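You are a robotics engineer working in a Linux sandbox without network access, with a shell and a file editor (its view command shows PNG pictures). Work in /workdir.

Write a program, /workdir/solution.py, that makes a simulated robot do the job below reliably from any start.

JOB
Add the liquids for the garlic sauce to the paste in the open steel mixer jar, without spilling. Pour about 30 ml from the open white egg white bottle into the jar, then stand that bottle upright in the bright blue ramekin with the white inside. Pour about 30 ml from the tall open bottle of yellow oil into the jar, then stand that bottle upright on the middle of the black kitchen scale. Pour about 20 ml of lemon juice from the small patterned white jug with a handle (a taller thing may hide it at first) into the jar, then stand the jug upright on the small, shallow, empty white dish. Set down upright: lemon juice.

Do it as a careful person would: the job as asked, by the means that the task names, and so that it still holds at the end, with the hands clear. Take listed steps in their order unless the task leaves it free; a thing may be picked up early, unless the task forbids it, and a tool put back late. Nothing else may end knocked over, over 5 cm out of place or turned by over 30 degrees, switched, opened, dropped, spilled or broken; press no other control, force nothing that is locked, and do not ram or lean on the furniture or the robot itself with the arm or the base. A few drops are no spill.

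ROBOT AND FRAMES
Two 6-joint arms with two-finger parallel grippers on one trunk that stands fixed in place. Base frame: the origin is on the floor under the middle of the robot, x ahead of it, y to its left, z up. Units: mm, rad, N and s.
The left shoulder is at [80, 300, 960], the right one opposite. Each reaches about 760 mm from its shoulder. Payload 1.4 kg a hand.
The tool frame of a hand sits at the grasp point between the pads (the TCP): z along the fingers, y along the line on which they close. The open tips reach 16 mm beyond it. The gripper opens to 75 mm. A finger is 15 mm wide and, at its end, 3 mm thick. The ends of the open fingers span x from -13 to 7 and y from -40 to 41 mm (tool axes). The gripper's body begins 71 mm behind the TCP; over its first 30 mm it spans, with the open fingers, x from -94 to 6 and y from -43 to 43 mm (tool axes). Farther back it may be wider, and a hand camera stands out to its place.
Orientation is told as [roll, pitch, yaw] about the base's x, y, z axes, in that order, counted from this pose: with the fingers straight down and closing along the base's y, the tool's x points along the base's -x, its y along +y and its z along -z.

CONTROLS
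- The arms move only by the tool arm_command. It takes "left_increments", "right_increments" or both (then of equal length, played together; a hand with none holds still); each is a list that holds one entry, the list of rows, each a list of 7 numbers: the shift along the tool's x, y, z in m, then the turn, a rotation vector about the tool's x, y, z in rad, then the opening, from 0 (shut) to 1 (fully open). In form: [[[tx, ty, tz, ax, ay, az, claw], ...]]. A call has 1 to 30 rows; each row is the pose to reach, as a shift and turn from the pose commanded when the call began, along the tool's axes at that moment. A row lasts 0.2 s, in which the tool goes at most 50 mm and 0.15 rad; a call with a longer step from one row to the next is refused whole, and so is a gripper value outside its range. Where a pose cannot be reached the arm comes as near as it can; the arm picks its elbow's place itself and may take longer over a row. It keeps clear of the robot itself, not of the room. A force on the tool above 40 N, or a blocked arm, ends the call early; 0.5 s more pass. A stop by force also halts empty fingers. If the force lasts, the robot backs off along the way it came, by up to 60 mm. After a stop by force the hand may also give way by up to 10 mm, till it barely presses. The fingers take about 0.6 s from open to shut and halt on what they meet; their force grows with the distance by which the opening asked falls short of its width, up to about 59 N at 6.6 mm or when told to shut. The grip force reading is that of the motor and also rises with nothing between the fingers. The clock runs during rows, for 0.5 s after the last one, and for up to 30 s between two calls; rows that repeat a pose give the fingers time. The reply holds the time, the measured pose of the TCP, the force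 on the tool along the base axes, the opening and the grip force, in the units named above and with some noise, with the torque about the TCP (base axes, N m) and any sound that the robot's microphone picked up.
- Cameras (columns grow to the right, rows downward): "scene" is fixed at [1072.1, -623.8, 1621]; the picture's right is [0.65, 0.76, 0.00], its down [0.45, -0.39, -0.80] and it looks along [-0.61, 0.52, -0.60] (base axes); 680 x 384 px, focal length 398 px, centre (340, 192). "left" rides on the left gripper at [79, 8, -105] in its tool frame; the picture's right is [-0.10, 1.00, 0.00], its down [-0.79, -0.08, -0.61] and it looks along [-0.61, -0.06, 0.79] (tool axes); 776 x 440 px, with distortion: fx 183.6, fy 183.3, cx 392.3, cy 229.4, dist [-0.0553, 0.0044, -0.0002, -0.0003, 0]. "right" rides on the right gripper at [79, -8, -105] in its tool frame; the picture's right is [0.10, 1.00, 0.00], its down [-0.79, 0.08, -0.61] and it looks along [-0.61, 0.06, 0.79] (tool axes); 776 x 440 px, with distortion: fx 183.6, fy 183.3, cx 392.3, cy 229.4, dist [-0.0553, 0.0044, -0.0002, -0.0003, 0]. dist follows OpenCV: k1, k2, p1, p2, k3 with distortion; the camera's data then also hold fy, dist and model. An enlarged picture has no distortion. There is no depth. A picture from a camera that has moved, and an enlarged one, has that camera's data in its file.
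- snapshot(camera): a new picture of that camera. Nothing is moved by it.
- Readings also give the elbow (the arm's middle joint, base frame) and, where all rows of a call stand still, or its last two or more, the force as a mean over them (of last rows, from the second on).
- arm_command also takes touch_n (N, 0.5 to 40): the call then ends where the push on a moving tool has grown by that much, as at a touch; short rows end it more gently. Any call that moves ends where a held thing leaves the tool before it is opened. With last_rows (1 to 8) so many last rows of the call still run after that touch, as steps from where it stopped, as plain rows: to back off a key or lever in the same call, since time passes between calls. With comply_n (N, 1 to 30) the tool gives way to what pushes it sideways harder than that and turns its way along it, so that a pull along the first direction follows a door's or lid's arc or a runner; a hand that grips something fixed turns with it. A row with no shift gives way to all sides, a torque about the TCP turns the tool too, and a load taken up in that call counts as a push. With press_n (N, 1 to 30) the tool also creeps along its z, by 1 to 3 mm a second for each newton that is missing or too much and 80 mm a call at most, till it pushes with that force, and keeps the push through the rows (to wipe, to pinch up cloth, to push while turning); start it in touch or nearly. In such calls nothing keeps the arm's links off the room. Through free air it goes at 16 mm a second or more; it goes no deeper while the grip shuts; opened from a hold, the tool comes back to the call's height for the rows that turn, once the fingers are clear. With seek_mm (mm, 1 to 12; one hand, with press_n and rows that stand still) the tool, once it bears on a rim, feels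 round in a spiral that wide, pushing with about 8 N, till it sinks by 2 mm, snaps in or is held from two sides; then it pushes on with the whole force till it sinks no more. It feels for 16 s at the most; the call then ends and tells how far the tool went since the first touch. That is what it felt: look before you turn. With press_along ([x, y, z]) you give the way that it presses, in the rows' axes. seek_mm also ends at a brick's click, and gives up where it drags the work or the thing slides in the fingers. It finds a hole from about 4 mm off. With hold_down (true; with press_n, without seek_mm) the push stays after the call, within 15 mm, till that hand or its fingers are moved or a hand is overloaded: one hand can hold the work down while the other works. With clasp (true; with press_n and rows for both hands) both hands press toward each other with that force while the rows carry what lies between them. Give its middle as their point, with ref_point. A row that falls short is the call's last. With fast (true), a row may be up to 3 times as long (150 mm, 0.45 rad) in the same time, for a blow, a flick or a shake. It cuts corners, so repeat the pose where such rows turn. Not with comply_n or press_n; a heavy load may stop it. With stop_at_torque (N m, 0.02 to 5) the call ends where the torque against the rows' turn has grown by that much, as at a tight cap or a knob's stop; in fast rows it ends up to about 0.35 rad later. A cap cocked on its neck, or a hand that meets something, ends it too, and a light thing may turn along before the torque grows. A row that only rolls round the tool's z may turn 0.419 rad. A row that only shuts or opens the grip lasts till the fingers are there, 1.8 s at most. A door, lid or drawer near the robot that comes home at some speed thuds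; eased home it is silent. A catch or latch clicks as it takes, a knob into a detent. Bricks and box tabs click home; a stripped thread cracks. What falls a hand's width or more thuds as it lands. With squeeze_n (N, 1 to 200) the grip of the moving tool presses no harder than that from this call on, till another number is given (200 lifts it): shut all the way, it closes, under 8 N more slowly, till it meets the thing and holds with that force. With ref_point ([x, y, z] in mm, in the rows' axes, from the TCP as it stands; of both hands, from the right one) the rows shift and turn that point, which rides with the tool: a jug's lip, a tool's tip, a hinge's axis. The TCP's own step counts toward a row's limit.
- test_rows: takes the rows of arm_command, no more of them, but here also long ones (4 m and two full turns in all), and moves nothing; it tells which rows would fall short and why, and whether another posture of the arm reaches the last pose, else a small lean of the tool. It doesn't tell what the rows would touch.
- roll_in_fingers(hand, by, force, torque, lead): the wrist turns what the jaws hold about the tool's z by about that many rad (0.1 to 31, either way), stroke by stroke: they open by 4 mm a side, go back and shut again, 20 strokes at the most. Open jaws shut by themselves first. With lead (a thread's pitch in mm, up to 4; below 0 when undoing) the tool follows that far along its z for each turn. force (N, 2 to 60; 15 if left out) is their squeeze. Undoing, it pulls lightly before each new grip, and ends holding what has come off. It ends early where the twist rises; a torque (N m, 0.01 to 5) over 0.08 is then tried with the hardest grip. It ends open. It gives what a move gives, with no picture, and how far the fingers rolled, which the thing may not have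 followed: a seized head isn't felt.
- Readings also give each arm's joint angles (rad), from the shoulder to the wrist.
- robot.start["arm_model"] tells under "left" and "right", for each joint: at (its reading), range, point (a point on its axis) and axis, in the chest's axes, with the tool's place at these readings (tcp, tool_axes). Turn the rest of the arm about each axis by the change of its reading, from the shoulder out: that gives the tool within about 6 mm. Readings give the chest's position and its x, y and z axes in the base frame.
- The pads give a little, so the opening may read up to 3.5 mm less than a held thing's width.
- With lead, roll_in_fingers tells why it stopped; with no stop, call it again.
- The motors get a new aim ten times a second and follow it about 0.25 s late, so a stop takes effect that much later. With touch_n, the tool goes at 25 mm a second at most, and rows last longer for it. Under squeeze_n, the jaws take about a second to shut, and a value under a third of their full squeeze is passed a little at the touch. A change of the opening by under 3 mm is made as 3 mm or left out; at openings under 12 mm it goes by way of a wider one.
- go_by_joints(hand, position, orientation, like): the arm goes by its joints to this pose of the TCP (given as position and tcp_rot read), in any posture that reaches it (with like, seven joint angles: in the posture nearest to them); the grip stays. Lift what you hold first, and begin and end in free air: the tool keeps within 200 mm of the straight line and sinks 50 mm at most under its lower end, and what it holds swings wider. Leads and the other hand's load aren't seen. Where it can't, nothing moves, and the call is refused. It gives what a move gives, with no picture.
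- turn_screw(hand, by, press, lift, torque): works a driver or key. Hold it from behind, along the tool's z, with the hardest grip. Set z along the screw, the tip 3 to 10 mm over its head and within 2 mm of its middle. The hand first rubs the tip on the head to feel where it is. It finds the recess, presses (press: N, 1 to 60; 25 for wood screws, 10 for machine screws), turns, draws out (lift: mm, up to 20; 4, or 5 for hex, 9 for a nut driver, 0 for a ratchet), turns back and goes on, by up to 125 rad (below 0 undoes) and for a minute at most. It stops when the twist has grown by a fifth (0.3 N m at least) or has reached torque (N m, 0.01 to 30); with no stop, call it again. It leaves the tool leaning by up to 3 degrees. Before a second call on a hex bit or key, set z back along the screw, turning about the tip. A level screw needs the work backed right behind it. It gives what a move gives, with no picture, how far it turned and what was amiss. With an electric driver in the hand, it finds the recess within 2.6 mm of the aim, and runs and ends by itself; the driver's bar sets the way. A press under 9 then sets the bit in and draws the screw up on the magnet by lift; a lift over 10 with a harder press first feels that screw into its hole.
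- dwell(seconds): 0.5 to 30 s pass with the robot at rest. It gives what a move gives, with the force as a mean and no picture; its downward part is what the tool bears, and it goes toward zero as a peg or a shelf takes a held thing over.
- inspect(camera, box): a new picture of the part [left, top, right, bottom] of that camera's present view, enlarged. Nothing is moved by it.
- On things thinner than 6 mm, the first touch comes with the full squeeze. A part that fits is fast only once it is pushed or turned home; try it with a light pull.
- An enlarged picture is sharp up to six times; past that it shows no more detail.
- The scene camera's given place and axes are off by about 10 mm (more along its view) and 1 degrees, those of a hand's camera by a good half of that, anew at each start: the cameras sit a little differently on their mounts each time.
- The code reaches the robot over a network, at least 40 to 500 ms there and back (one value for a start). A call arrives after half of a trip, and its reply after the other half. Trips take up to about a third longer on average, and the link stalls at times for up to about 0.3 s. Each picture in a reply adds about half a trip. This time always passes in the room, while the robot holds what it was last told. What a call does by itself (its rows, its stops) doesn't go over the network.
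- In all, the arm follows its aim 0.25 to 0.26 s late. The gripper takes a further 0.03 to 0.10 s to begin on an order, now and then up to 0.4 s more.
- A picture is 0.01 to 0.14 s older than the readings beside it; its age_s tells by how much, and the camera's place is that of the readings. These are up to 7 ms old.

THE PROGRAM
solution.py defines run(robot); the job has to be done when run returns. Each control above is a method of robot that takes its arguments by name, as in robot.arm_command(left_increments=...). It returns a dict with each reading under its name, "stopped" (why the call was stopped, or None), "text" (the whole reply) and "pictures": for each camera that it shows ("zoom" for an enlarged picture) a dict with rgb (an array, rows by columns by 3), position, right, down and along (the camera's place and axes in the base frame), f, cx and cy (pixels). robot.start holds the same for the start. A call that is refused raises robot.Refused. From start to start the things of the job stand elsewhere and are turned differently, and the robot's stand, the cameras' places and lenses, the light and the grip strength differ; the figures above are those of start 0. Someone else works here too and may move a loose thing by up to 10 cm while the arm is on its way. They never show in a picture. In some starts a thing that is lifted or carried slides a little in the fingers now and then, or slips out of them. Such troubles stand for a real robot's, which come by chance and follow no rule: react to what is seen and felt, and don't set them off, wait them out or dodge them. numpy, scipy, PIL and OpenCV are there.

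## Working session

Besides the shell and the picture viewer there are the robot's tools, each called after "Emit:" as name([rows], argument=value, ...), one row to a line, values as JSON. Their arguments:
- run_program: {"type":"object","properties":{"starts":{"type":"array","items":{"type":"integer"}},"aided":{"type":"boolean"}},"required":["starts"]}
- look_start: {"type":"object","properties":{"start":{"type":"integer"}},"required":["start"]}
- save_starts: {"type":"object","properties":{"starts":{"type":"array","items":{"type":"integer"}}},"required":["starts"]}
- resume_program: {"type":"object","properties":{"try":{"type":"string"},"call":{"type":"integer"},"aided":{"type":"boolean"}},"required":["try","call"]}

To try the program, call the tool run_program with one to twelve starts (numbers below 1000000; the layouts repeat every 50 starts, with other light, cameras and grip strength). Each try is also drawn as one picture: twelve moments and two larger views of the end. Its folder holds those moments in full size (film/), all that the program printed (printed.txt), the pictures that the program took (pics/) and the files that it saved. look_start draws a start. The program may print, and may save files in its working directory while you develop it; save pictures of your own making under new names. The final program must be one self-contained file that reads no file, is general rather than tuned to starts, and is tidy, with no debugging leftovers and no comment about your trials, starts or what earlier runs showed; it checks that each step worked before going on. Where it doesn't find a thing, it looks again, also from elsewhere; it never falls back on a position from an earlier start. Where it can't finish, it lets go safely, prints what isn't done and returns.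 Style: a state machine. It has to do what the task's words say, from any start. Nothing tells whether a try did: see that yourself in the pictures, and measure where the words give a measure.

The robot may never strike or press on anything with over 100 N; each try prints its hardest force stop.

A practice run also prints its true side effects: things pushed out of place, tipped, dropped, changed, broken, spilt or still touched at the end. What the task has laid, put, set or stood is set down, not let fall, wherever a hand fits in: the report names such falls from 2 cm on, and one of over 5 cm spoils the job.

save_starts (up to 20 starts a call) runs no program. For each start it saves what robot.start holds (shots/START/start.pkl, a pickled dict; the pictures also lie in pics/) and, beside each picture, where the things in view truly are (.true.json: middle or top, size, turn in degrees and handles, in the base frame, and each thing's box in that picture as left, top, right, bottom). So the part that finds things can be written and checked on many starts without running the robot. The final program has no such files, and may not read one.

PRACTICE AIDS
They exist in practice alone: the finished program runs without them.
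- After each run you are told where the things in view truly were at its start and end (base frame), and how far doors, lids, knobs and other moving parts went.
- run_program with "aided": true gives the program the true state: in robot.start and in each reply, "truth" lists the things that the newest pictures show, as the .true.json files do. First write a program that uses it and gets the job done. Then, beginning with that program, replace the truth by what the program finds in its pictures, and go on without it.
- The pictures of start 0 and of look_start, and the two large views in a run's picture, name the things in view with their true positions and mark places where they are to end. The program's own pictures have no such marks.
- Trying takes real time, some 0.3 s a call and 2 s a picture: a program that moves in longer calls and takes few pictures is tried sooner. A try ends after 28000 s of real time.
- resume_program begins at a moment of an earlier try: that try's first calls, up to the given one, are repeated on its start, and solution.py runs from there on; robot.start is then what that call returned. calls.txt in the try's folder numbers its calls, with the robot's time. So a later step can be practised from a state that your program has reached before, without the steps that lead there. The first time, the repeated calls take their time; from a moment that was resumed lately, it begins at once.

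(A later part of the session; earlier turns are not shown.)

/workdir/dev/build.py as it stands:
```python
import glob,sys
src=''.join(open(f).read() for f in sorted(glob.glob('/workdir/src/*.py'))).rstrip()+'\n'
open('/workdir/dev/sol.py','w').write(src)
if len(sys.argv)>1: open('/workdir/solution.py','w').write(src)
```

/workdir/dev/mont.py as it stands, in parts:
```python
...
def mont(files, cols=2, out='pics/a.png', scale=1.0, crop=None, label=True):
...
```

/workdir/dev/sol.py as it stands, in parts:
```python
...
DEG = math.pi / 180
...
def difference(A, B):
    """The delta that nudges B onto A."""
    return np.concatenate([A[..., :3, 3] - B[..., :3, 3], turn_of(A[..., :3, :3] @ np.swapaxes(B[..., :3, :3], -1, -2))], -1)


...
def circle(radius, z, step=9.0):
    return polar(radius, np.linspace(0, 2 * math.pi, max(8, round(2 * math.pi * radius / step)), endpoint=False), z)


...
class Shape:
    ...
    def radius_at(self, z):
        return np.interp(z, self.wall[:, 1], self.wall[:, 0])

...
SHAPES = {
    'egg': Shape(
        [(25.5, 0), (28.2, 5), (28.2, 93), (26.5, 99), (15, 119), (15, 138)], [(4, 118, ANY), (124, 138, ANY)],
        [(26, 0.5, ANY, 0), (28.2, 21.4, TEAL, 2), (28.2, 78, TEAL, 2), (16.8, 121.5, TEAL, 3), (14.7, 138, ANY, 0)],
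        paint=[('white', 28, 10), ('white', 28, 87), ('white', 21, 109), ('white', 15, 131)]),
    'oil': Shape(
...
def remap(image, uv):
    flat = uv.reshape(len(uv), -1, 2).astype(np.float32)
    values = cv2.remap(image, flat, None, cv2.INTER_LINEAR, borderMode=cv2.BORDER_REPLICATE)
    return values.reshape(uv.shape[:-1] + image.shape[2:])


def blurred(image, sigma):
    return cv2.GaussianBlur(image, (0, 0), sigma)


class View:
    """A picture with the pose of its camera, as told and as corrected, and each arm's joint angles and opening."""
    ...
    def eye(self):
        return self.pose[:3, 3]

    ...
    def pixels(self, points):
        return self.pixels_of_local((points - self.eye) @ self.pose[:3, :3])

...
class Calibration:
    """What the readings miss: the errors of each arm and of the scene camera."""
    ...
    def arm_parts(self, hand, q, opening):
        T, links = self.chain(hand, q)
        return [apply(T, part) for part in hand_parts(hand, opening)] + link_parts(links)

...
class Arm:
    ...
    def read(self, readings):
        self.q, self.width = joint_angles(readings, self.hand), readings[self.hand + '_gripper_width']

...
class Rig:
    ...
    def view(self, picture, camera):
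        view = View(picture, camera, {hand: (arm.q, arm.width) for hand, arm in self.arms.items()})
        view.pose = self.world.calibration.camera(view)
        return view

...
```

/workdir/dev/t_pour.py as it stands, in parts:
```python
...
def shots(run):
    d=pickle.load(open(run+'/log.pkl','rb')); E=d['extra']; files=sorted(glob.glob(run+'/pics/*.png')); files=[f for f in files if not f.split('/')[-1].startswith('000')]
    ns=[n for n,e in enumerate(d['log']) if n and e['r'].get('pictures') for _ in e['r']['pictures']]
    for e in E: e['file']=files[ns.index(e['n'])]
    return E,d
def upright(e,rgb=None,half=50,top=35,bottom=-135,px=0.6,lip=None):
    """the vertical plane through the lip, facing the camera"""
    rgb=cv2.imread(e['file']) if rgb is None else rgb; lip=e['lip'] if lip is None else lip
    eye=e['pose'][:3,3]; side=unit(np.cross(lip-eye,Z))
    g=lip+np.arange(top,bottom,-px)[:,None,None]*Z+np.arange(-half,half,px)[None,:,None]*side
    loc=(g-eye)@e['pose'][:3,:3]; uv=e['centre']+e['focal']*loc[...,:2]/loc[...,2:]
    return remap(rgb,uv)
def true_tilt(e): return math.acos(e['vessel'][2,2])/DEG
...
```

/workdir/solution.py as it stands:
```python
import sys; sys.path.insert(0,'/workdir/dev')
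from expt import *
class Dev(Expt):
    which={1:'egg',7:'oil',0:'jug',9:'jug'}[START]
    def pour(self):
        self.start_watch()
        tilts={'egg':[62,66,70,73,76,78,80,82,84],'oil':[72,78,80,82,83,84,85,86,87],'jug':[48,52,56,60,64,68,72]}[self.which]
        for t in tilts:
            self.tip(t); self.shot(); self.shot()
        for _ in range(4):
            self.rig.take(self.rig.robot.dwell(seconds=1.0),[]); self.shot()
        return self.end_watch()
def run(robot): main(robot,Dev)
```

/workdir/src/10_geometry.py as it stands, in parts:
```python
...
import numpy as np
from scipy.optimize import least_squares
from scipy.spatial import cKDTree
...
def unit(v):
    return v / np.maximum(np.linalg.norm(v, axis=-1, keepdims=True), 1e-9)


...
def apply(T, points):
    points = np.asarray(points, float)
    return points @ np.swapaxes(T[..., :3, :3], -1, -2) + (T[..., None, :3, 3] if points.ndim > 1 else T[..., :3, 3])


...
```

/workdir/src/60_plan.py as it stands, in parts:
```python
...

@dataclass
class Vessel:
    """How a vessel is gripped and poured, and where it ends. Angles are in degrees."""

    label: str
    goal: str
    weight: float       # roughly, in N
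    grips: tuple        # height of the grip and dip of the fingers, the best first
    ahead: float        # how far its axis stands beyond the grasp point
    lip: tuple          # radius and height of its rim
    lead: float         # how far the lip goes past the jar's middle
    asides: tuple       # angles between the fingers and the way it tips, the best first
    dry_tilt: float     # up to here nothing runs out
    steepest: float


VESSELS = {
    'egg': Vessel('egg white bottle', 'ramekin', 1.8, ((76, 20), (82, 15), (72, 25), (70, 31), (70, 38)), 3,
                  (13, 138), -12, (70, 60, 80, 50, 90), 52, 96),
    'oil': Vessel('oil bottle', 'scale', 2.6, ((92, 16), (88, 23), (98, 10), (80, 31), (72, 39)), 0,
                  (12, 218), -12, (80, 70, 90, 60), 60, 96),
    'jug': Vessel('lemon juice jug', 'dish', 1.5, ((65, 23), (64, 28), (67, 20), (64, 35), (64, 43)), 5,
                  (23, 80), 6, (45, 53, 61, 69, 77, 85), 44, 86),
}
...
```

View /workdir/pics/a.png

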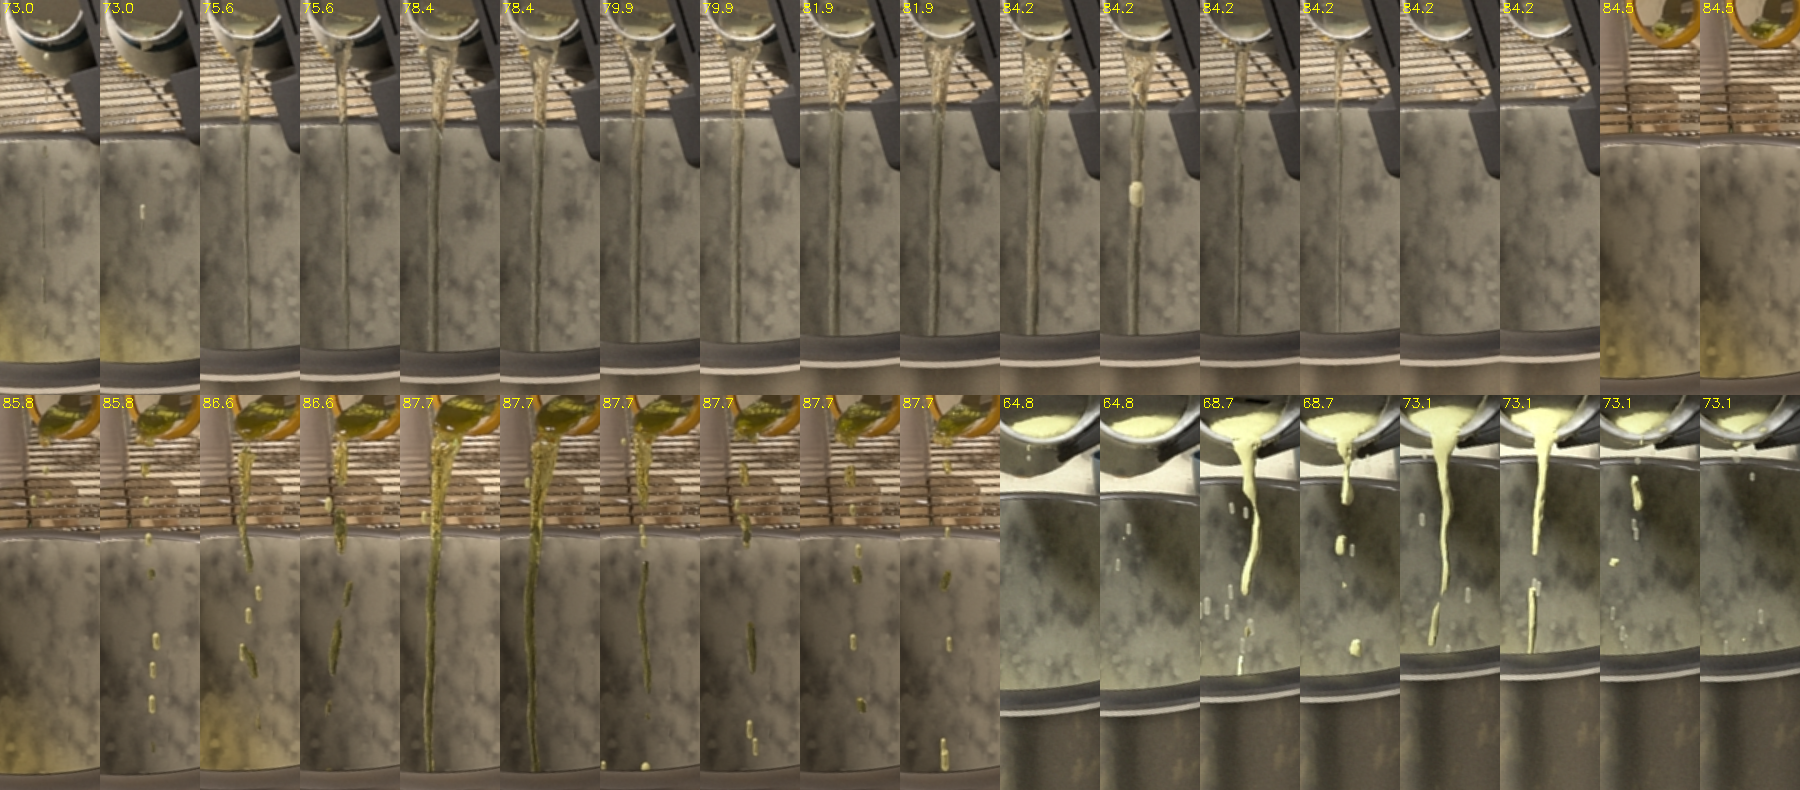

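```bash
cd /workdir/dev && python3 - <<'E'
from t_pour import *
for r in ('019_start1','019_start7','019_start9'):
    E,d=shots('../runs/'+r)
    g=lambda e: np.log(cv2.imread(e['file']).astype(np.float32).mean(2)+24)
    ref=g(E[0]); out=[]
    for e in E:
        (dx,dy),resp=cv2.phaseCorrelate(ref[:220],g(e)[:220],cv2.createHanningWindow((776,220),cv2.CV_32F))
        out.append(f"{dx:.2f},{dy:.2f}")
    print(r,' '.join(out))
    print('  pose',[np.round(difference(e['pose'],E[0]['pose'])/[1,1,1,DEG,DEG,DEG],2).tolist() for e in E[::5]],[e['focal'][0] for e in E[::5]])
    p=d['log'][E[5]['n']]['r']; print({k:v for k,v in p.items() if k!='pictures'}, p['pictures']['zoom'].keys(), [d['log'][e['n']]['r']['pictures']['zoom'].get('age_s') for e in E])
    print('noise', np.std((g(E[0])-g(E[1]))[150:260,350:450])/1.41, 'dist',np.linalg.norm(E[5]['lip']-E[5]['pose'][:3,3]))
E
```

```text
019_start1 0.00,0.50 -0.00,0.49 0.09,0.21 0.12,0.19 0.18,0.01 0.18,-0.05 0.26,-0.25 0.28,-0.24 0.35,-0.45 0.35,-0.48 0.43,-0.59 0.43,-0.59 0.49,-0.72 0.44,-0.71 0.57,-0.80 0.58,-0.82 0.61,-0.94 0.62,-0.93 0.70,-1.16 0.75,-1.39 0.85,-1.59 0.93,-1.83 0.98,-1.99 1.01,-2.21
  pose [[0.0, 0.0, 0.0, 0.0, 0.0, 0.0], [-0.14, -0.27, 0.0, -0.0, -0.0, -0.06], [-0.14, -0.27, 0.0, -0.0, -0.0, -0.06], [-0.14, -0.27, 0.0, -0.0, -0.0, -0.06], [-0.14, -0.27, 0.0, -0.0, -0.0, -0.06]] [np.float64(445.6), np.float64(445.6), np.float64(445.6), np.float64(445.6), np.float64(445.6)]
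{'stopped': None, '2.43 times; it has an f, cx and cy of its own': '', 'truth': [{'name': 'egg white bottle', 'centre': [562.0, -85.0, 1129.0], 'size': [56.0, 56.0, 138.0], 'yaw': -49.0, 'tilt': 71, 'foot_top_z': [1078.0, 1180.0]}, {'name': 'steel mixer jar', 'centre': [504.0, -20.0, 986.0], 'size': [192.0, 160.0, 171.0], 'yaw': -180.0, 'tilt': 0, 'foot_top_z': [900.0, 1071.0], 'handles': [[418.0, -20.0, 1003.0]]}, {'name': 'ramekin', 'centre': [529.0, 198.0, 923.0], 'size': [90.0, 88.0, 46.0], 'yaw': -90.0, 'tilt': 0, 'foot_top_z': [900.0, 946.0]}, {'name': 'oil bottle', 'centre': [493.0, -206.0, 1009.0], 'size': [62.0, 62.0, 218.0], 'yaw': 77.0, 'tilt': 0, 'foot_top_z': [900.0, 1118.0]}, {'name': 'kitchen scale pan', 'top': [448.0, -350.0, 918.0], 'size': [146.0, 140.0], 'yaw': -90.0}, {'name': 'lemon juice jug', 'centre': [596.0, -213.0, 940.0], 'size': [92.0, 60.0, 80.0], 'yaw': -84.0, 'tilt': 0, 'foot_top_z': [900.0, 980.0], 'handles': [[601.0, -256.0, 951.0]]}, {'name': 'dip dish', 'centre': [348.0, -175.0, 913.0], 'size': [95.0, 93.0, 26.0], 'yaw': -69.0, 'tilt': 0, 'foot_top_z': [900.0, 926.0]}, {'name': 'overload reset button', 'centre': [645.0, 89.0, 1032.0], 'moves': 'slides', 'axis': [0.66, 0.73, -0.19], 'now': -0.0, 'shut_open': [0.0, 3.0]}, {'name': 'speed dial', 'centre': [612.0, 103.0, 970.0], 'handles': [[605.0, 99.0, 971.0]], 'moves': 'turns', 'axis': [0.87, 0.46, -0.19], 'pivot': [620.0, 107.0, 968.0], 'now': 0.0, 'shut_open': [0.0, 120.0]}, {'name': 'drive coupler', 'centre': [700.0, 150.0, 1075.0], 'moves': 'turns', 'axis': [0.0, 0.0, 1.0], 'pivot': [700.0, 150.0, 1080.0], 'now': -0.0, 'shut_open': [0.0, 360.0]}, {'name': 'mixer grinder', 'centre': [700.0, 150.0, 998.0], 'size': [199.0, 199.0, 196.0], 'yaw': -90.0, 'tilt': 0, 'foot_top_z': [900.0, 1096.0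]}, {'name': 'blue dot plastic beaker', 'centre': [861.0, -185.0, 1041.0], 'size': [82.0, 80.0, 82.0], 'yaw': -90.0, 'tilt': 180, 'foot_top_z': [1000.0, 1083.0]}, {'name': 'floral mug', 'centre': [761.0, -305.0, 940.0], 'size': [113.0, 74.0, 80.0], 'yaw': -70.0, 'tilt': 180, 'foot_top_z': [900.0, 980.0], 'handles': [[778.0, -351.0, 934.0]]}, {'name': 'brown kitchen towel', 'centre': [736.0, 186.0, 966.0], 'corners': [[892.0, 72.0, 903.0], [786.0, 261.0, 919.0], [590.0, 302.0, 903.0], [696.0, 44.0, 1002.0]], 'top_z': 1093.0, 'own_corners': [[892.0, 72.0, 903.0], [590.0, 302.0, 903.0], [609.0, 128.0, 1031.0], [696.0, 44.0, 1002.0]], 'lies_open': 0.4}, {'name': 'wire drying rack', 'centre': [842.0, -268.0, 949.0], 'size': [269.0, 288.0, 102.0], 'yaw': -120.0, 'tilt': 0, 'foot_top_z': [897.0, 1001.0]}, {'name': 'kitchen scale', 'centre': [430.0, -350.0, 909.0], 'size': [170.0, 220.0, 18.0], 'yaw': -90.0, 'tilt': 0, 'foot_top_z': [900.0, 918.0]}]} dict_keys(['position', 'right', 'down', 'along', 'f', 'cx', 'cy', 'age_s']) [0.029, 0.028, 0.043, 0.043, 0.026, 0.036, 0.043, 0.029, 0.022, 0.042, 0.017, 0.027, 0.042, 0.042, 0.037, 0.037, 0.032, 0.032, 0.027, 0.042, 0.013, 0.028, 0.043, 0.024]
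noise 0.010844343 dist 270.972920959432
019_start7 -0.00,0.50 0.02,0.49 0.09,0.57 0.11,0.56 0.22,0.59 0.22,0.61 0.26,0.68 0.30,0.64 0.36,0.68 0.35,0.67 0.59,0.76 0.61,0.76 0.64,0.78 0.70,0.83 0.75,0.83 0.76,0.89 0.84,0.92 0.82,0.95 0.83,2.72 0.96,2.37 1.18,1.77 1.28,1.45 1.43,0.85 1.66,0.59
  pose [[0.0, 0.0, 0.0, 0.0, 0.0, 0.0], [-0.15, -0.21, -0.02, -0.09, 0.05, 0.06], [-0.15, -0.21, -0.49, -0.02, 0.15, 0.06], [-0.5, -0.79, -0.49, -0.02, 0.15, -0.06], [-0.46, -0.38, -0.04, 0.08, 0.02, -0.01]] [np.float64(494.1), np.float64(494.1), np.float64(494.1), np.float64(494.1), np.float64(494.1)]
{'stopped': None, '2.69 times; it has an f, cx and cy of its own': '', 'truth': [{'name': 'egg white bottle', 'centre': [581.0, 133.0, 969.0], 'size': [56.0, 56.0, 138.0], 'yaw': -128.0, 'tilt': 0, 'foot_top_z': [900.0, 1038.0]}, {'name': 'steel mixer jar', 'centre': [554.0, -20.0, 986.0], 'size': [192.0, 160.0, 171.0], 'yaw': -180.0, 'tilt': 0, 'foot_top_z': [900.0, 1071.0], 'handles': [[468.0, -20.0, 1003.0]]}, {'name': 'ramekin', 'centre': [442.0, 266.0, 923.0], 'size': [90.0, 88.0, 46.0], 'yaw': 175.0, 'tilt': 0, 'foot_top_z': [900.0, 946.0]}, {'name': 'oil bottle', 'centre': [631.0, -124.0, 1127.0], 'size': [62.0, 62.0, 218.0], 'yaw': -142.0, 'tilt': 80, 'foot_top_z': [1065.0, 1189.0]}, {'name': 'kitchen scale pan', 'top': [498.0, -350.0, 918.0], 'size': [146.0, 140.0], 'yaw': -90.0}, {'name': 'lemon juice jug', 'centre': [655.0, -181.0, 940.0], 'size': [92.0, 60.0, 80.0], 'yaw': 87.0, 'tilt': 0, 'foot_top_z': [900.0, 980.0], 'handles': [[657.0, -139.0, 951.0]]}, {'name': 'dip dish', 'centre': [410.0, -140.0, 913.0], 'size': [95.0, 93.0, 26.0], 'yaw': -90.0, 'tilt': 0, 'foot_top_z': [900.0, 926.0]}, {'name': 'whipping rotor', 'centre': [570.0, -20.0, 941.0], 'moves': 'turns', 'axis':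 [0.0, 0.0, 1.0], 'pivot': [570.0, -20.0, 944.0], 'now': -0.0, 'shut_open': [0.0, 360.0]}, {'name': 'overload reset button', 'centre': [695.0, 89.0, 1032.0], 'moves': 'slides', 'axis': [0.66, 0.73, -0.19], 'now': -0.0, 'shut_open': [0.0, 3.0]}, {'name': 'speed dial', 'centre': [662.0, 103.0, 970.0], 'handles': [[655.0, 99.0, 971.0]], 'moves': 'turns', 'axis': [0.87, 0.46, -0.19], 'pivot': [670.0, 107.0, 968.0], 'now': 0.0, 'shut_open': [0.0, 120.0]}, {'name': 'blue dot plastic beaker', 'centre': [911.0, -185.0, 1041.0], 'size': [82.0, 80.0, 82.0], 'yaw': -90.0, 'tilt': 180, 'foot_top_z': [1000.0, 1083.0]}, {'name': 'floral mug', 'centre': [811.0, -305.0, 940.0], 'size': [113.0, 74.0, 80.0], 'yaw': -70.0, 'tilt': 180, 'foot_top_z': [900.0, 980.0], 'handles': [[828.0, -351.0, 934.0]]}, {'name': 'drive coupler', 'centre': [750.0, 150.0, 1075.0], 'moves': 'turns', 'axis': [0.0, 0.0, 1.0], 'pivot': [750.0, 150.0, 1080.0], 'now': -0.0, 'shut_open': [0.0, 360.0]}, {'name': 'wire drying rack', 'centre': [892.0, -268.0, 949.0], 'size': [269.0, 288.0, 102.0], 'yaw': -120.0, 'tilt': 0, 'foot_top_z': [897.0, 1001.0]}, {'name': 'floral mug', 'centre': [887.0, -228.0, 940.0], 'size': [113.0, 74.0, 80.0], 'yaw': 160.0, 'tilt': 180, 'foot_top_z': [900.0, 980.0], 'handles': [[841.0, -212.0, 934.0]]}, {'name': 'mixer grinder', 'centre': [750.0, 150.0, 998.0], 'size': [199.0, 199.0, 196.0], 'yaw': -90.0, 'tilt': 0, 'foot_top_z': [900.0, 1096.0]}]} dict_keys(['position', 'right', 'down', 'along', 'f', 'cx', 'cy', 'age_s']) [0.104, 0.124, 0.107, 0.104, 0.12, 0.117, 0.11, 0.126, 0.109, 0.129, 0.099, 0.129, 0.099, 0.115, 0.118, 0.105, 0.111, 0.118, 0.111, 0.124, 0.126, 0.129, 0.109, 0.125]
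noise 0.007988199 dist 290.33233902539087
019_start9 -0.00,0.50 0.01,0.51 -0.01,0.42 0.01,0.39 -0.03,0.32 -0.01,0.30 -0.03,0.24 -0.03,0.26 -0.06,-0.08 -0.02,0.10 -0.05,-0.20 -0.04,-0.15 -0.05,-0.25 -0.06,-0.24 -0.07,-0.31 -0.04,-0.38 -0.07,-0.50 -0.09,-0.61 -0.03,-0.82 -0.11,-0.89
  pose [[0.0, 0.0, 0.0, 0.0, 0.0, 0.0], [0.0, 0.0, 0.0, 0.0, 0.0, 0.0], [0.0, 0.0, 0.0, 0.0, 0.0, 0.0], [0.37, -0.06, 0.12, -0.02, -0.11, -0.0]] [np.float64(430.4), np.float64(430.4), np.float64(430.4), np.float64(430.4)]
{'stopped': None, '2.34 times; it has an f, cx and cy of its own': '', 'truth': [{'name': 'egg white bottle', 'centre': [390.0, 174.0, 969.0], 'size': [56.0, 56.0, 138.0], 'yaw': -60.0, 'tilt': 0, 'foot_top_z': [900.0, 1038.0]}, {'name': 'steel mixer jar', 'centre': [459.0, 19.0, 986.0], 'size': [192.0, 160.0, 171.0], 'yaw': -175.0, 'tilt': 0, 'foot_top_z': [900.0, 1071.0], 'handles': [[373.0, 11.0, 1003.0]]}, {'name': 'ramekin', 'centre': [530.0, 264.0, 923.0], 'size': [90.0, 88.0, 46.0], 'yaw': 166.0, 'tilt': 0, 'foot_top_z': [900.0, 946.0]}, {'name': 'oil bottle', 'centre': [400.0, -172.0, 1018.0], 'size': [62.0, 62.0, 218.0], 'yaw': -89.0, 'tilt': 2, 'foot_top_z': [907.0, 1128.0]}, {'name': 'kitchen scale pan', 'top': [498.0, -350.0, 918.0], 'size': [146.0, 140.0], 'yaw': -90.0}, {'name': 'lemon juice jug', 'centre': [501.0, -2.0, 1132.0], 'size': [92.0, 60.0, 80.0], 'yaw': 30.0, 'tilt': 58, 'foot_top_z': [1078.0, 1186.0], 'handles': [[532.0, 26.0, 1145.0]]}, {'name': 'dip dish', 'centre': [397.0, -173.0, 913.0], 'size': [95.0, 93.0, 26.0], 'yaw': 44.0, 'tilt': 0, 'foot_top_z': [900.0, 926.0]}, {'name': 'whipping rotor', 'centre': [475.0, 20.0, 941.0], 'moves': 'turns', 'axis': [0.0, 0.0, 1.0], 'pivot': [475.0, 20.0, 944.0], 'now': -0.0, 'shut_open': [0.0, 360.0]}, {'name':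 'overload reset button', 'centre': [695.0, 89.0, 1032.0], 'moves': 'slides', 'axis': [0.66, 0.73, -0.19], 'now': -0.0, 'shut_open': [0.0, 3.0]}, {'name': 'speed dial', 'centre': [662.0, 103.0, 970.0], 'handles': [[655.0, 99.0, 971.0]], 'moves': 'turns', 'axis': [0.87, 0.46, -0.19], 'pivot': [670.0, 107.0, 968.0], 'now': 0.0, 'shut_open': [0.0, 120.0]}, {'name': 'drive coupler', 'centre': [750.0, 150.0, 1075.0], 'moves': 'turns', 'axis': [0.0, 0.0, 1.0], 'pivot': [750.0, 150.0, 1080.0], 'now': -0.0, 'shut_open': [0.0, 360.0]}, {'name': 'mixer grinder', 'centre': [750.0, 150.0, 998.0], 'size': [199.0, 199.0, 196.0], 'yaw': -90.0, 'tilt': 0, 'foot_top_z': [900.0, 1096.0]}, {'name': 'egg white bottle cap', 'centre': [450.0, 350.0, 908.0], 'size': [36.0, 36.0, 16.0], 'yaw': -90.0, 'tilt': 0, 'foot_top_z': [900.0, 916.0]}, {'name': 'brown kitchen towel', 'centre': [786.0, 186.0, 966.0], 'corners': [[942.0, 72.0, 903.0], [836.0, 261.0, 919.0], [640.0, 302.0, 903.0], [746.0, 44.0, 1002.0]], 'top_z': 1093.0, 'own_corners': [[942.0, 72.0, 903.0], [640.0, 302.0, 903.0], [659.0, 128.0, 1031.0], [746.0, 44.0, 1002.0]], 'lies_open': 0.4}, {'name': 'kitchen scale', 'centre': [480.0, -350.0, 909.0], 'size': [170.0, 220.0, 18.0], 'yaw': -90.0, 'tilt': 0, 'foot_top_z': [900.0, 918.0]}]} dict_keys(['position', 'right', 'down', 'along', 'f', 'cx', 'cy', 'age_s']) [0.025, 0.048, 0.027, 0.04, 0.023, 0.046, 0.029, 0.042, 0.035, 0.025, 0.051, 0.031, 0.027, 0.027, 0.032, 0.048, 0.03, 0.045, 0.047, 0.039]
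noise 0.014667715 dist 269.2151007317631
```

```bash
cd /workdir/dev && cat > t_prof2.py <<'E'
from t_pour import *
def tones(bgr):
    return np.log(bgr.astype(np.float32)+24)
def highpass(a,px): 
    return a-cv2.blur(a,(int(16/px)|1,int(16/px)|1))
ims=[]; profs=[]
for r,idx,dry in (('019_start1',range(5,22),[2,3,4]),('019_start7',range(10,22),[6,7,8]),('019_start9',range(7,16),[4,5,6])):
    E,d=shots('../runs/'+r); lip=E[idx[5]]['lip']; px=0.4
    def get(e):
        e=dict(e); e['pose']=E[0]['pose']; return tones(upright(e,half=30,top=-25,bottom=-140,px=px,lip=lip))
    def align(im,ref):
        W=np.eye(2,3,dtype=np.float32)
        cc,W=cv2.findTransformECC(highpass(ref.mean(2),px),highpass(im.mean(2),px),W,cv2.MOTION_TRANSLATION,(3,30,1e-4),None,5)
        return cv2.warpAffine(im,W,im.shape[1::-1],flags=cv2.INTER_LINEAR|cv2.WARP_INVERSE_MAP,borderMode=cv2.BORDER_REPLICATE)
    ref=get(E[dry[-1]]); ref=np.mean([align(get(E[i]),ref) for i in dry],0)
    for i in idx:
        D=align(get(E[i]),ref)-ref
        from scipy.ndimage import median_filter
        D=D-median_filter(cv2.blur(D,(1,9)),(1,41,1))
        im=np.clip(128+D*500,0,255).astype(np.uint8)[:,25:-25].copy(); cv2.putText(im,f"{true_tilt(E[i]):.1f}",(2,12),0,0.45,(0,255,255),1); ims.append(im)
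mont(ims,19,out='../pics/a.png')
E
python3 t_prof2.py
```

```text
(no output)
```

View /workdir/pics/a.png

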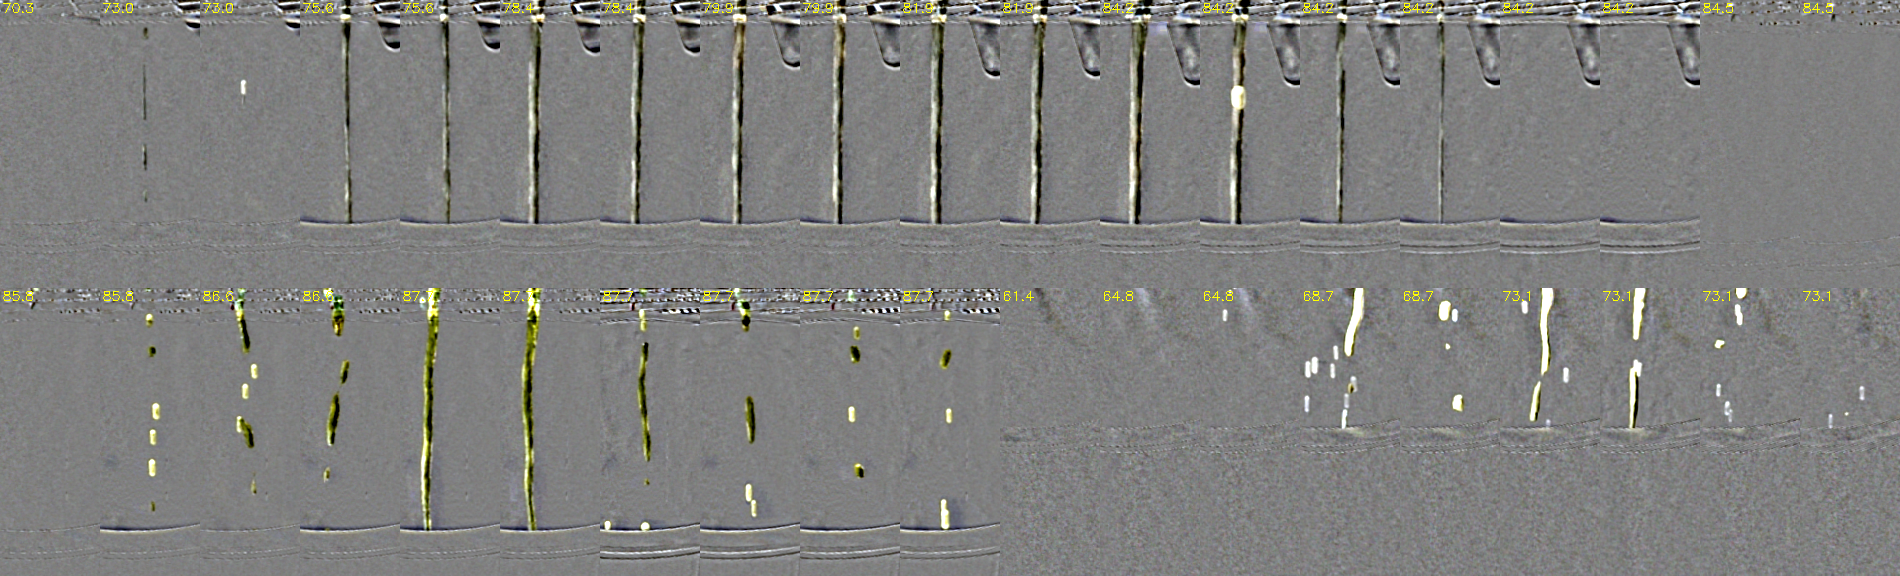

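```bash
cd /workdir/dev && python3 - <<'E'
from util import *
def capacity(name,wall,lip_r,tilts,floor=3):
    s=SHAPES[name]; z=np.arange(floor,s.height,0.25); r=np.minimum(s.radius_at(z)-wall,100); out=[]
    for t in tilts:
        t=t*DEG; # liquid where -x sin t + z cos t < level
        x0=np.clip((lip_r-(s.height-z)/math.tan(t))/r,-1,1) if abs(t-math.pi/2)>1e-6 else np.clip(lip_r/r,-1,1)
        out.append((r**2*(np.arccos(x0)-x0*np.sqrt(1-x0**2))).sum()*0.25/1000)
    return np.array(out)
for name,wall,lip,tilts in (('egg',1.2,13,np.arange(60,97,3.)),('oil',1.2,12,np.arange(78,96,1.5)),('jug',2.5,22,np.arange(48,88,3.))):
    for head in 0,2.5:
        V=capacity(name,wall,lip-head,tilts); print(name,head,[f'{t:.0f}:{v:.0f}' for t,v in zip(tilts,V)]); print('    slope',-np.diff(V)/np.diff(tilts))
E
```

```text
egg 0 ['60:229', '63:223', '66:214', '69:203', '72:189', '75:169', '78:145', '81:120', '84:95', '87:71', '90:48', '93:28', '96:12']
    slope [2.19 2.78 3.61 4.85 6.67 7.89 8.31 8.35 8.11 7.6  6.73 5.22]
egg 2.5 ['60:235', '63:229', '66:222', '69:213', '72:200', '75:183', '78:160', '81:136', '84:111', '87:86', '90:62', '93:40', '96:22']
    slope [1.85 2.37 3.09 4.16 5.85 7.5  8.16 8.37 8.28 7.93 7.27 6.15]
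oil 0 ['78:360', '80:335', '81:305', '82:273', '84:240', '86:206', '87:172', '88:138', '90:106', '92:77', '93:50', '94:28']
    slope [16.42 19.68 21.38 22.32 22.73 22.68 22.22 21.31 19.9  17.83 14.7 ]
oil 2.5 ['78:378', '80:357', '81:330', '82:299', '84:266', '86:232', '87:198', '88:164', '90:131', '92:99', '93:70', '94:45']
    slope [14.23 18.23 20.57 21.89 22.61 22.84 22.65 22.05 20.99 19.37 16.95]
jug 0 ['48:98', '51:92', '54:86', '57:79', '60:71', '63:63', '66:55', '69:46', '72:38', '75:31', '78:24', '81:17', '84:11', '87:6']
    slope [1.87 2.09 2.31 2.54 2.77 2.83 2.77 2.67 2.53 2.36 2.17 1.94 1.65]
jug 2.5 ['48:103', '51:98', '54:92', '57:86', '60:79', '63:71', '66:63', '69:54', '72:46', '75:38', '78:31', '81:24', '84:17', '87:12']
    slope [1.67 1.89 2.11 2.34 2.59 2.76 2.77 2.71 2.61 2.48 2.33 2.15 1.93]
```

```bash
cd /workdir && cat > src/70_pour.py <<'E'
# ---------------------------------------------------------------- measuring the dose

PITCH = 0.3     # mm for each pixel of the gauge
GRAVITY = 9810.0


class Gauge:
    """Measures the stream in enlarged pictures of the jar's mouth, against pictures taken before it ran."""

    def __init__(self, view, jar, lip):
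        self.view, self.lip, self.side = view, lip, unit(np.cross(lip - view.eye, Z))
        rim = jar[:3, 3] + Z * SHAPES['jar'].height
        mouth, edge = (self.on_plane(rim + circle(radius, 0)) for radius in (62, 82))
        self.falls = np.arange(edge[:, 1].min(), edge[:, 1].max(), PITCH)
        self.corner = np.array([-120 * PITCH, self.falls[0]])
        self.cells = np.dstack(np.meshgrid(np.arange(240.0), np.arange(len(self.falls))))
        points = lip + (self.corner[0] + PITCH * self.cells[..., :1]) * self.side - self.falls[:, None, None] * Z
        self.pixels = view.pixels(points).astype(np.float32)
        self.free = ((self.pixels > 12) & (self.pixels < view.size - 13)).all(-1)
        self.mouth = self.covered([mouth], 0) & (np.abs(self.cells[..., 0] - 120) < 80)
        self.drift = np.zeros(2)
        self.dry = self.latest = remap(view.tones, self.pixels)

    def on_plane(self, points):
        """Where points show on the upright plane through the lip, as (to the side, down)."""
        normal, rays = np.cross(self.side, Z), points - self.view.eye
        met = self.view.eye - self.lip + rays * ((self.lip - self.view.eye) @ normal / (rays @ normal))[:, None]
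        return np.c_[met @ self.side, -met[:, 2]]

    def covered(self, outlines, margin):
        mask = np.zeros(self.cells.shape[:2], np.uint8)
        for outline in outlines:
            hull = cv2.convexHull(np.clip((outline - self.corner) / PITCH, -5000, 5000).astype(np.int32))
            cv2.fillConvexPoly(mask, hull, 1)
            cv2.polylines(mask, [hull], True, 1, 1 + int(2 * margin / PITCH))
        return mask > 0

    def align(self, view):
        """Lay a picture over the dry one, as the watching hand creeps. Tells how well the two agree."""
        def detail(tones):
            return blurred(tones[..., 0], 2) - cv2.blur(tones[..., 0], (41, 41))

        dry = detail(self.dry)
        slopes = np.dstack(np.gradient(dry)[::-1])[self.free]
        for _ in range(5):
            self.latest = remap(view.tones, remap(self.pixels, self.cells + self.drift))
            error = (detail(self.latest) - dry)[self.free]
            weighted = slopes.T / (1 + (error / 0.03) ** 2)
            self.drift -= np.linalg.solve(weighted @ slopes + 1e-4 * np.eye(2), weighted @ error)
        return 1 - np.median(np.abs(error)) / np.median(np.abs(dry[self.free]))

    def flow(self, view, parts):
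        """The flow in ml/s, or None if the jar no longer looks as it did. parts: what stands in the view."""
        self.free &= ~self.covered([self.on_plane(part) for part in parts], 5)
        clear = self.free & self.mouth
        rows = clear[:, 90:150].all(1)
        if rows.sum() < 30 or self.align(view) < 0.3:
            return None
        change = cv2.GaussianBlur(self.latest - self.dry, (0, 0), 0.6, sigmaY=2.5)
        coarse = median_filter(cv2.resize(change, None, fx=1 / 6, fy=1 / 6, interpolation=cv2.INTER_AREA), (3, 9, 1))
        size = np.linalg.norm((change - cv2.resize(coarse, change.shape[1::-1])) * np.float32([1, 0.5, 0.5]), axis=2)
        peak = cv2.dilate(size, np.ones((13, 13), np.uint8))
        wet = (size > 0.4 * peak) & (peak > max(0.05, 7 * np.median(size[clear]))) & clear
        wet = cv2.morphologyEx(wet.astype(np.uint8), cv2.MORPH_CLOSE, np.ones((1, 7), np.uint8))
        count = np.cumsum(wet, 1, dtype=int)
        into_run = count - np.maximum.accumulate(count * (1 - wet), 1)
        sections = math.pi / 4 * PITCH ** 2 * ((2 * into_run - 1) * wet).sum(1)
        self.wet, self.size, self.rows = wet, size, rows
        return (sections * np.sqrt(2 * GRAVITY * np.maximum(self.falls + 5, 5)))[rows].mean() / 1000

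    def take_as_dry(self):
        self.dry = (self.dry + self.latest) / 2


def capacity(shape, vessel, tilts):
    """How many ml a vessel keeps at these tilts."""
    z = np.arange(3, shape.height, 0.5)
    radius = shape.radius_at(z) - vessel.wall
    edge = np.clip((vessel.lip[0] - 2.5 - np.outer(1 / np.tan(tilts * DEG), shape.height - z)) / radius, -1, 1)
    return (radius ** 2 * (np.arccos(edge) - edge * np.sqrt(1 - edge ** 2))).sum(1) * 0.5 / 1000


class Dose:
    """Reckons what has run out, weighing guesses at the filling, at the liquid's speed and at the gauge's scale."""

    def __init__(self, shape, vessel, time):
        self.liquid, self.time = vessel.liquid, time
        self.tilts = np.arange(100, 30, -0.25)
        self.keeps = capacity(shape, vessel, self.tilts)
        filling, speed, scale = np.ix_(np.linspace(-3.5, 3.5, 700), np.linspace(-2, 2, 7), np.linspace(-2, 2, 9))
        self.filling = self.liquid.filling * (1 + 0.2 * filling)
        self.speed, self.scale = np.exp(0.3 * speed), self.liquid.shown * np.exp(0.15 * scale)
        self.belief = -0.5 * (filling ** 2 + speed ** 2 + scale ** 2)
        self.poured = self.flow = 0 * self.filling * self.speed
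        self.history = [(time, 0.0)]

    def run_until(self, time):
        times = np.linspace(self.time, time, 2 + int((time - self.time) / 0.1))
        for tilt in np.interp(times[1:] - self.liquid.delay, *np.array(self.history).T):
            over = np.maximum(self.filling - self.poured - np.interp(-tilt, -self.tilts, self.keeps), 0)
            self.flow = np.minimum(self.speed * (over / self.liquid.head) ** self.liquid.power, 4 * over)
            self.poured = self.poured + self.flow * (times[1] - times[0])
        self.time = time

    def see(self, flow):
        error = (math.sqrt(flow) - np.sqrt(self.scale * self.flow)) / (0.25 + 0.1 * math.sqrt(flow))
        self.belief = self.belief - 3 * np.log1p(error ** 2 / 5)

    def weights(self):
        weights = np.exp(self.belief - self.belief.max()).sum(2, keepdims=True)
        return weights / weights.sum()

    def mean(self, values):
        return float((self.weights() * values).sum())

    def tilt_for(self, over):
        """The tilt at which this many ml stand over the lip, if the vessel is as full as it well may be."""
        left = (self.filling - self.poured).ravel()
        order = np.argsort(left)
        most = np.interp(0.85, np.cumsum(self.weights().ravel()[order]), left[order])
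        return np.interp(most - over, self.keeps, self.tilts)


E
python3 - <<'E'
import re
p='/workdir/src/10_geometry.py'; s=open(p).read()
s=s.replace("from scipy.optimize","from scipy.ndimage import median_filter\nfrom scipy.optimize"); open(p,'w').write(s)
p='/workdir/src/60_plan.py'; s=open(p).read()
s=s.replace('''@dataclass
class Vessel:''','''@dataclass
class Liquid:
    """How much is wanted of a liquid, and how it runs. Amounts are in ml."""

    dose: float
    filling: float      # roughly, in its vessel
    head: float         # what stands over the lip when 1 ml/s runs
    power: float        # how steeply the flow grows with that
    delay: float        # seconds till the stream answers a tilt
    shown: float        # the share of the flow that its pictures show
    pouring_head: float


@dataclass
class Vessel:''')
s=s.replace('''    steepest: float

''','''    steepest: float
    wall: float
    liquid: Liquid

''',1)
s=s.replace("(70, 60, 80, 50, 90), 52, 96),","(70, 60, 80, 50, 90), 52, 96, 1.5, Liquid(30, 170, 1.6, 1.1, 0.2, 0.8, 7)),")
s=s.replace("(80, 70, 90, 60), 60, 96),","(80, 70, 90, 60), 60, 96, 1.5, Liquid(30, 215, 7, 1.8, 0.3, 1.0, 13)),")
s=s.replace("(45, 53, 61, 69, 77, 85), 44, 86),","(45, 53, 61, 69, 77, 85), 44, 86, 2.5, Liquid(20, 70, 1.5, 1.5, 0.15, 1.0, 5)),")
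open(p,'w').write(s)
E
python3 dev/build.py && cd dev && cat > t_gauge0.py <<'E'
from t_pour import *
def view_of(e,pose_=None):
    P=e['pose'] if pose_ is None else pose_
    return View(dict(rgb=cv2.imread(e['file'])[...,::-1].copy(),f=e['focal'][0],cx=e['centre'][0],cy=e['centre'][1],right=P[:3,0],down=P[:3,1],along=P[:3,2],position=P[:3,3]),'left',{})
ims=[]
for r,name,k0 in (('019_start1','egg',6),('019_start7','oil',11),('019_start9','jug',8)):
    E,d=shots('../runs/'+r); cal=Calibration.__new__(Calibration); cal.errors=d['errors']
    g=Gauge(view_of(E[0]),E[0]['jar'],E[k0+4]['lip']); out=[]
    for k,e in enumerate(E[1:-2],1):
        parts=cal.arm_parts('right',e['q'],54)[:4]+[apply(e['vessel'],p) for p in SHAPES[name].parts]
        v=view_of(e); t0=time.time(); f=g.flow(v,parts); dt=time.time()-t0; a=g.align(v)
        out.append((round(e['t'],1),round(true_tilt(e),1),f and round(f,2),round(a,2)))
        if k<k0: g.take_as_dry()
        if k>=k0-1:
            im=np.clip(g.size*600,0,255).astype(np.uint8); im=np.dstack([im//2+60*(g.free&g.mouth)+40*g.rows[:,None],im//2+100*g.wet,im//2]).astype(np.uint8)[:,60:180]; ims.append(cv2.resize(im,None,fx=.8,fy=.8))
    print(name,round(dt,2),g.drift,[tuple(float(x) if x is not None else None for x in o) for o in out])
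mont(ims,20,out='../pics/a.png')
E
python3 t_gauge0.py
```

```text
egg 0.02 [-1.09  2.71] [(101.4, 61.9, 0.0, 0.8999999761581421), (103.2, 66.0, 2.04, 0.8700000047683716), (103.2, 66.0, 1.75, 0.8899999856948853), (104.5, 70.3, 0.26, 0.8899999856948853), (104.5, 70.3, 0.04, 0.8999999761581421), (106.0, 73.0, 1.09, 0.8700000047683716), (106.0, 73.0, 0.69, 0.8700000047683716), (107.4, 75.6, 2.49, 0.7900000214576721), (107.4, 75.6, 3.78, 0.7799999713897705), (108.4, 78.4, 15.67, 0.7599999904632568), (108.4, 78.4, 11.6, 0.7599999904632568), (109.4, 79.9, 14.93, 0.7400000095367432), (109.4, 79.9, 16.76, 0.75), (110.4, 81.9, 17.96, 0.7200000286102295), (110.4, 81.9, 14.79, 0.7099999785423279), (111.4, 84.2, 27.34, 0.6899999976158142), (111.4, 84.2, 22.79, 0.699999988079071), (113.2, 84.2, 6.66, 0.7200000286102295), (114.8, 84.2, 4.14, 0.7599999904632568), (116.5, 84.2, 1.57, 0.8100000023841858), (118.2, 84.2, 1.56, 0.800000011920929)]
oil 0.02 [-2.14 -0.81] [(103.9, 72.5, 0.0, 0.9300000071525574), (106.0, 78.5, 0.0, 0.9300000071525574), (106.0, 78.5, 0.0, 0.9399999976158142), (107.4, 80.7, 0.0, 0.9300000071525574), (107.4, 80.7, 0.0, 0.9399999976158142), (108.9, 82.9, 0.0, 0.9300000071525574), (108.9, 82.9, 0.0, 0.9399999976158142), (110.2, 83.6, 0.0, 0.9300000071525574), (110.2, 83.6, 0.0, 0.9399999976158142), (111.5, 84.5, 0.0, 0.9300000071525574), (111.5, 84.5, 0.0, 0.9399999976158142), (112.9, 85.8, 0.0, 0.9300000071525574), (112.9, 85.8, 1.92, 0.8799999952316284), (114.2, 86.6, 2.78, 0.8999999761581421), (114.2, 86.6, 2.76, 0.8700000047683716), (115.5, 87.7, 8.13, 0.8600000143051147), (115.5, 87.7, 8.73, 0.8500000238418579), (117.5, 87.7, 2.81, 0.8199999928474426), (119.4, 87.7, 2.09, 0.8500000238418579), (121.3, 87.7, 1.66, 0.8600000143051147), (123.2, 87.7, 1.22, 0.8600000143051147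)]
jug 0.02 [-0.53  2.2 ] [(140.8, 48.6, 0.24, 0.8700000047683716), (142.4, 53.2, 8.7, 0.7799999713897705), (142.4, 53.2, 6.25, 0.8399999737739563), (144.0, 57.1, 4.29, 0.8700000047683716), (144.0, 57.1, 0.42, 0.8899999856948853), (145.6, 61.4, 6.59, 0.8299999833106995), (145.6, 61.4, 2.58, 0.8600000143051147), (147.2, 64.8, 7.04, 0.8299999833106995), (147.2, 64.8, 5.94, 0.8299999833106995), (148.8, 68.7, 8.44, 0.7799999713897705), (148.8, 68.7, 3.01, 0.8199999928474426), (150.4, 73.1, 5.25, 0.7599999904632568), (150.4, 73.1, 5.43, 0.7799999713897705), (152.4, 73.1, 1.95, 0.7900000214576721), (154.2, 73.1, 1.99, 0.800000011920929), (156.1, 73.1, 2.13, 0.8100000023841858), (157.9, 73.1, 1.07, 0.7900000214576721)]
```

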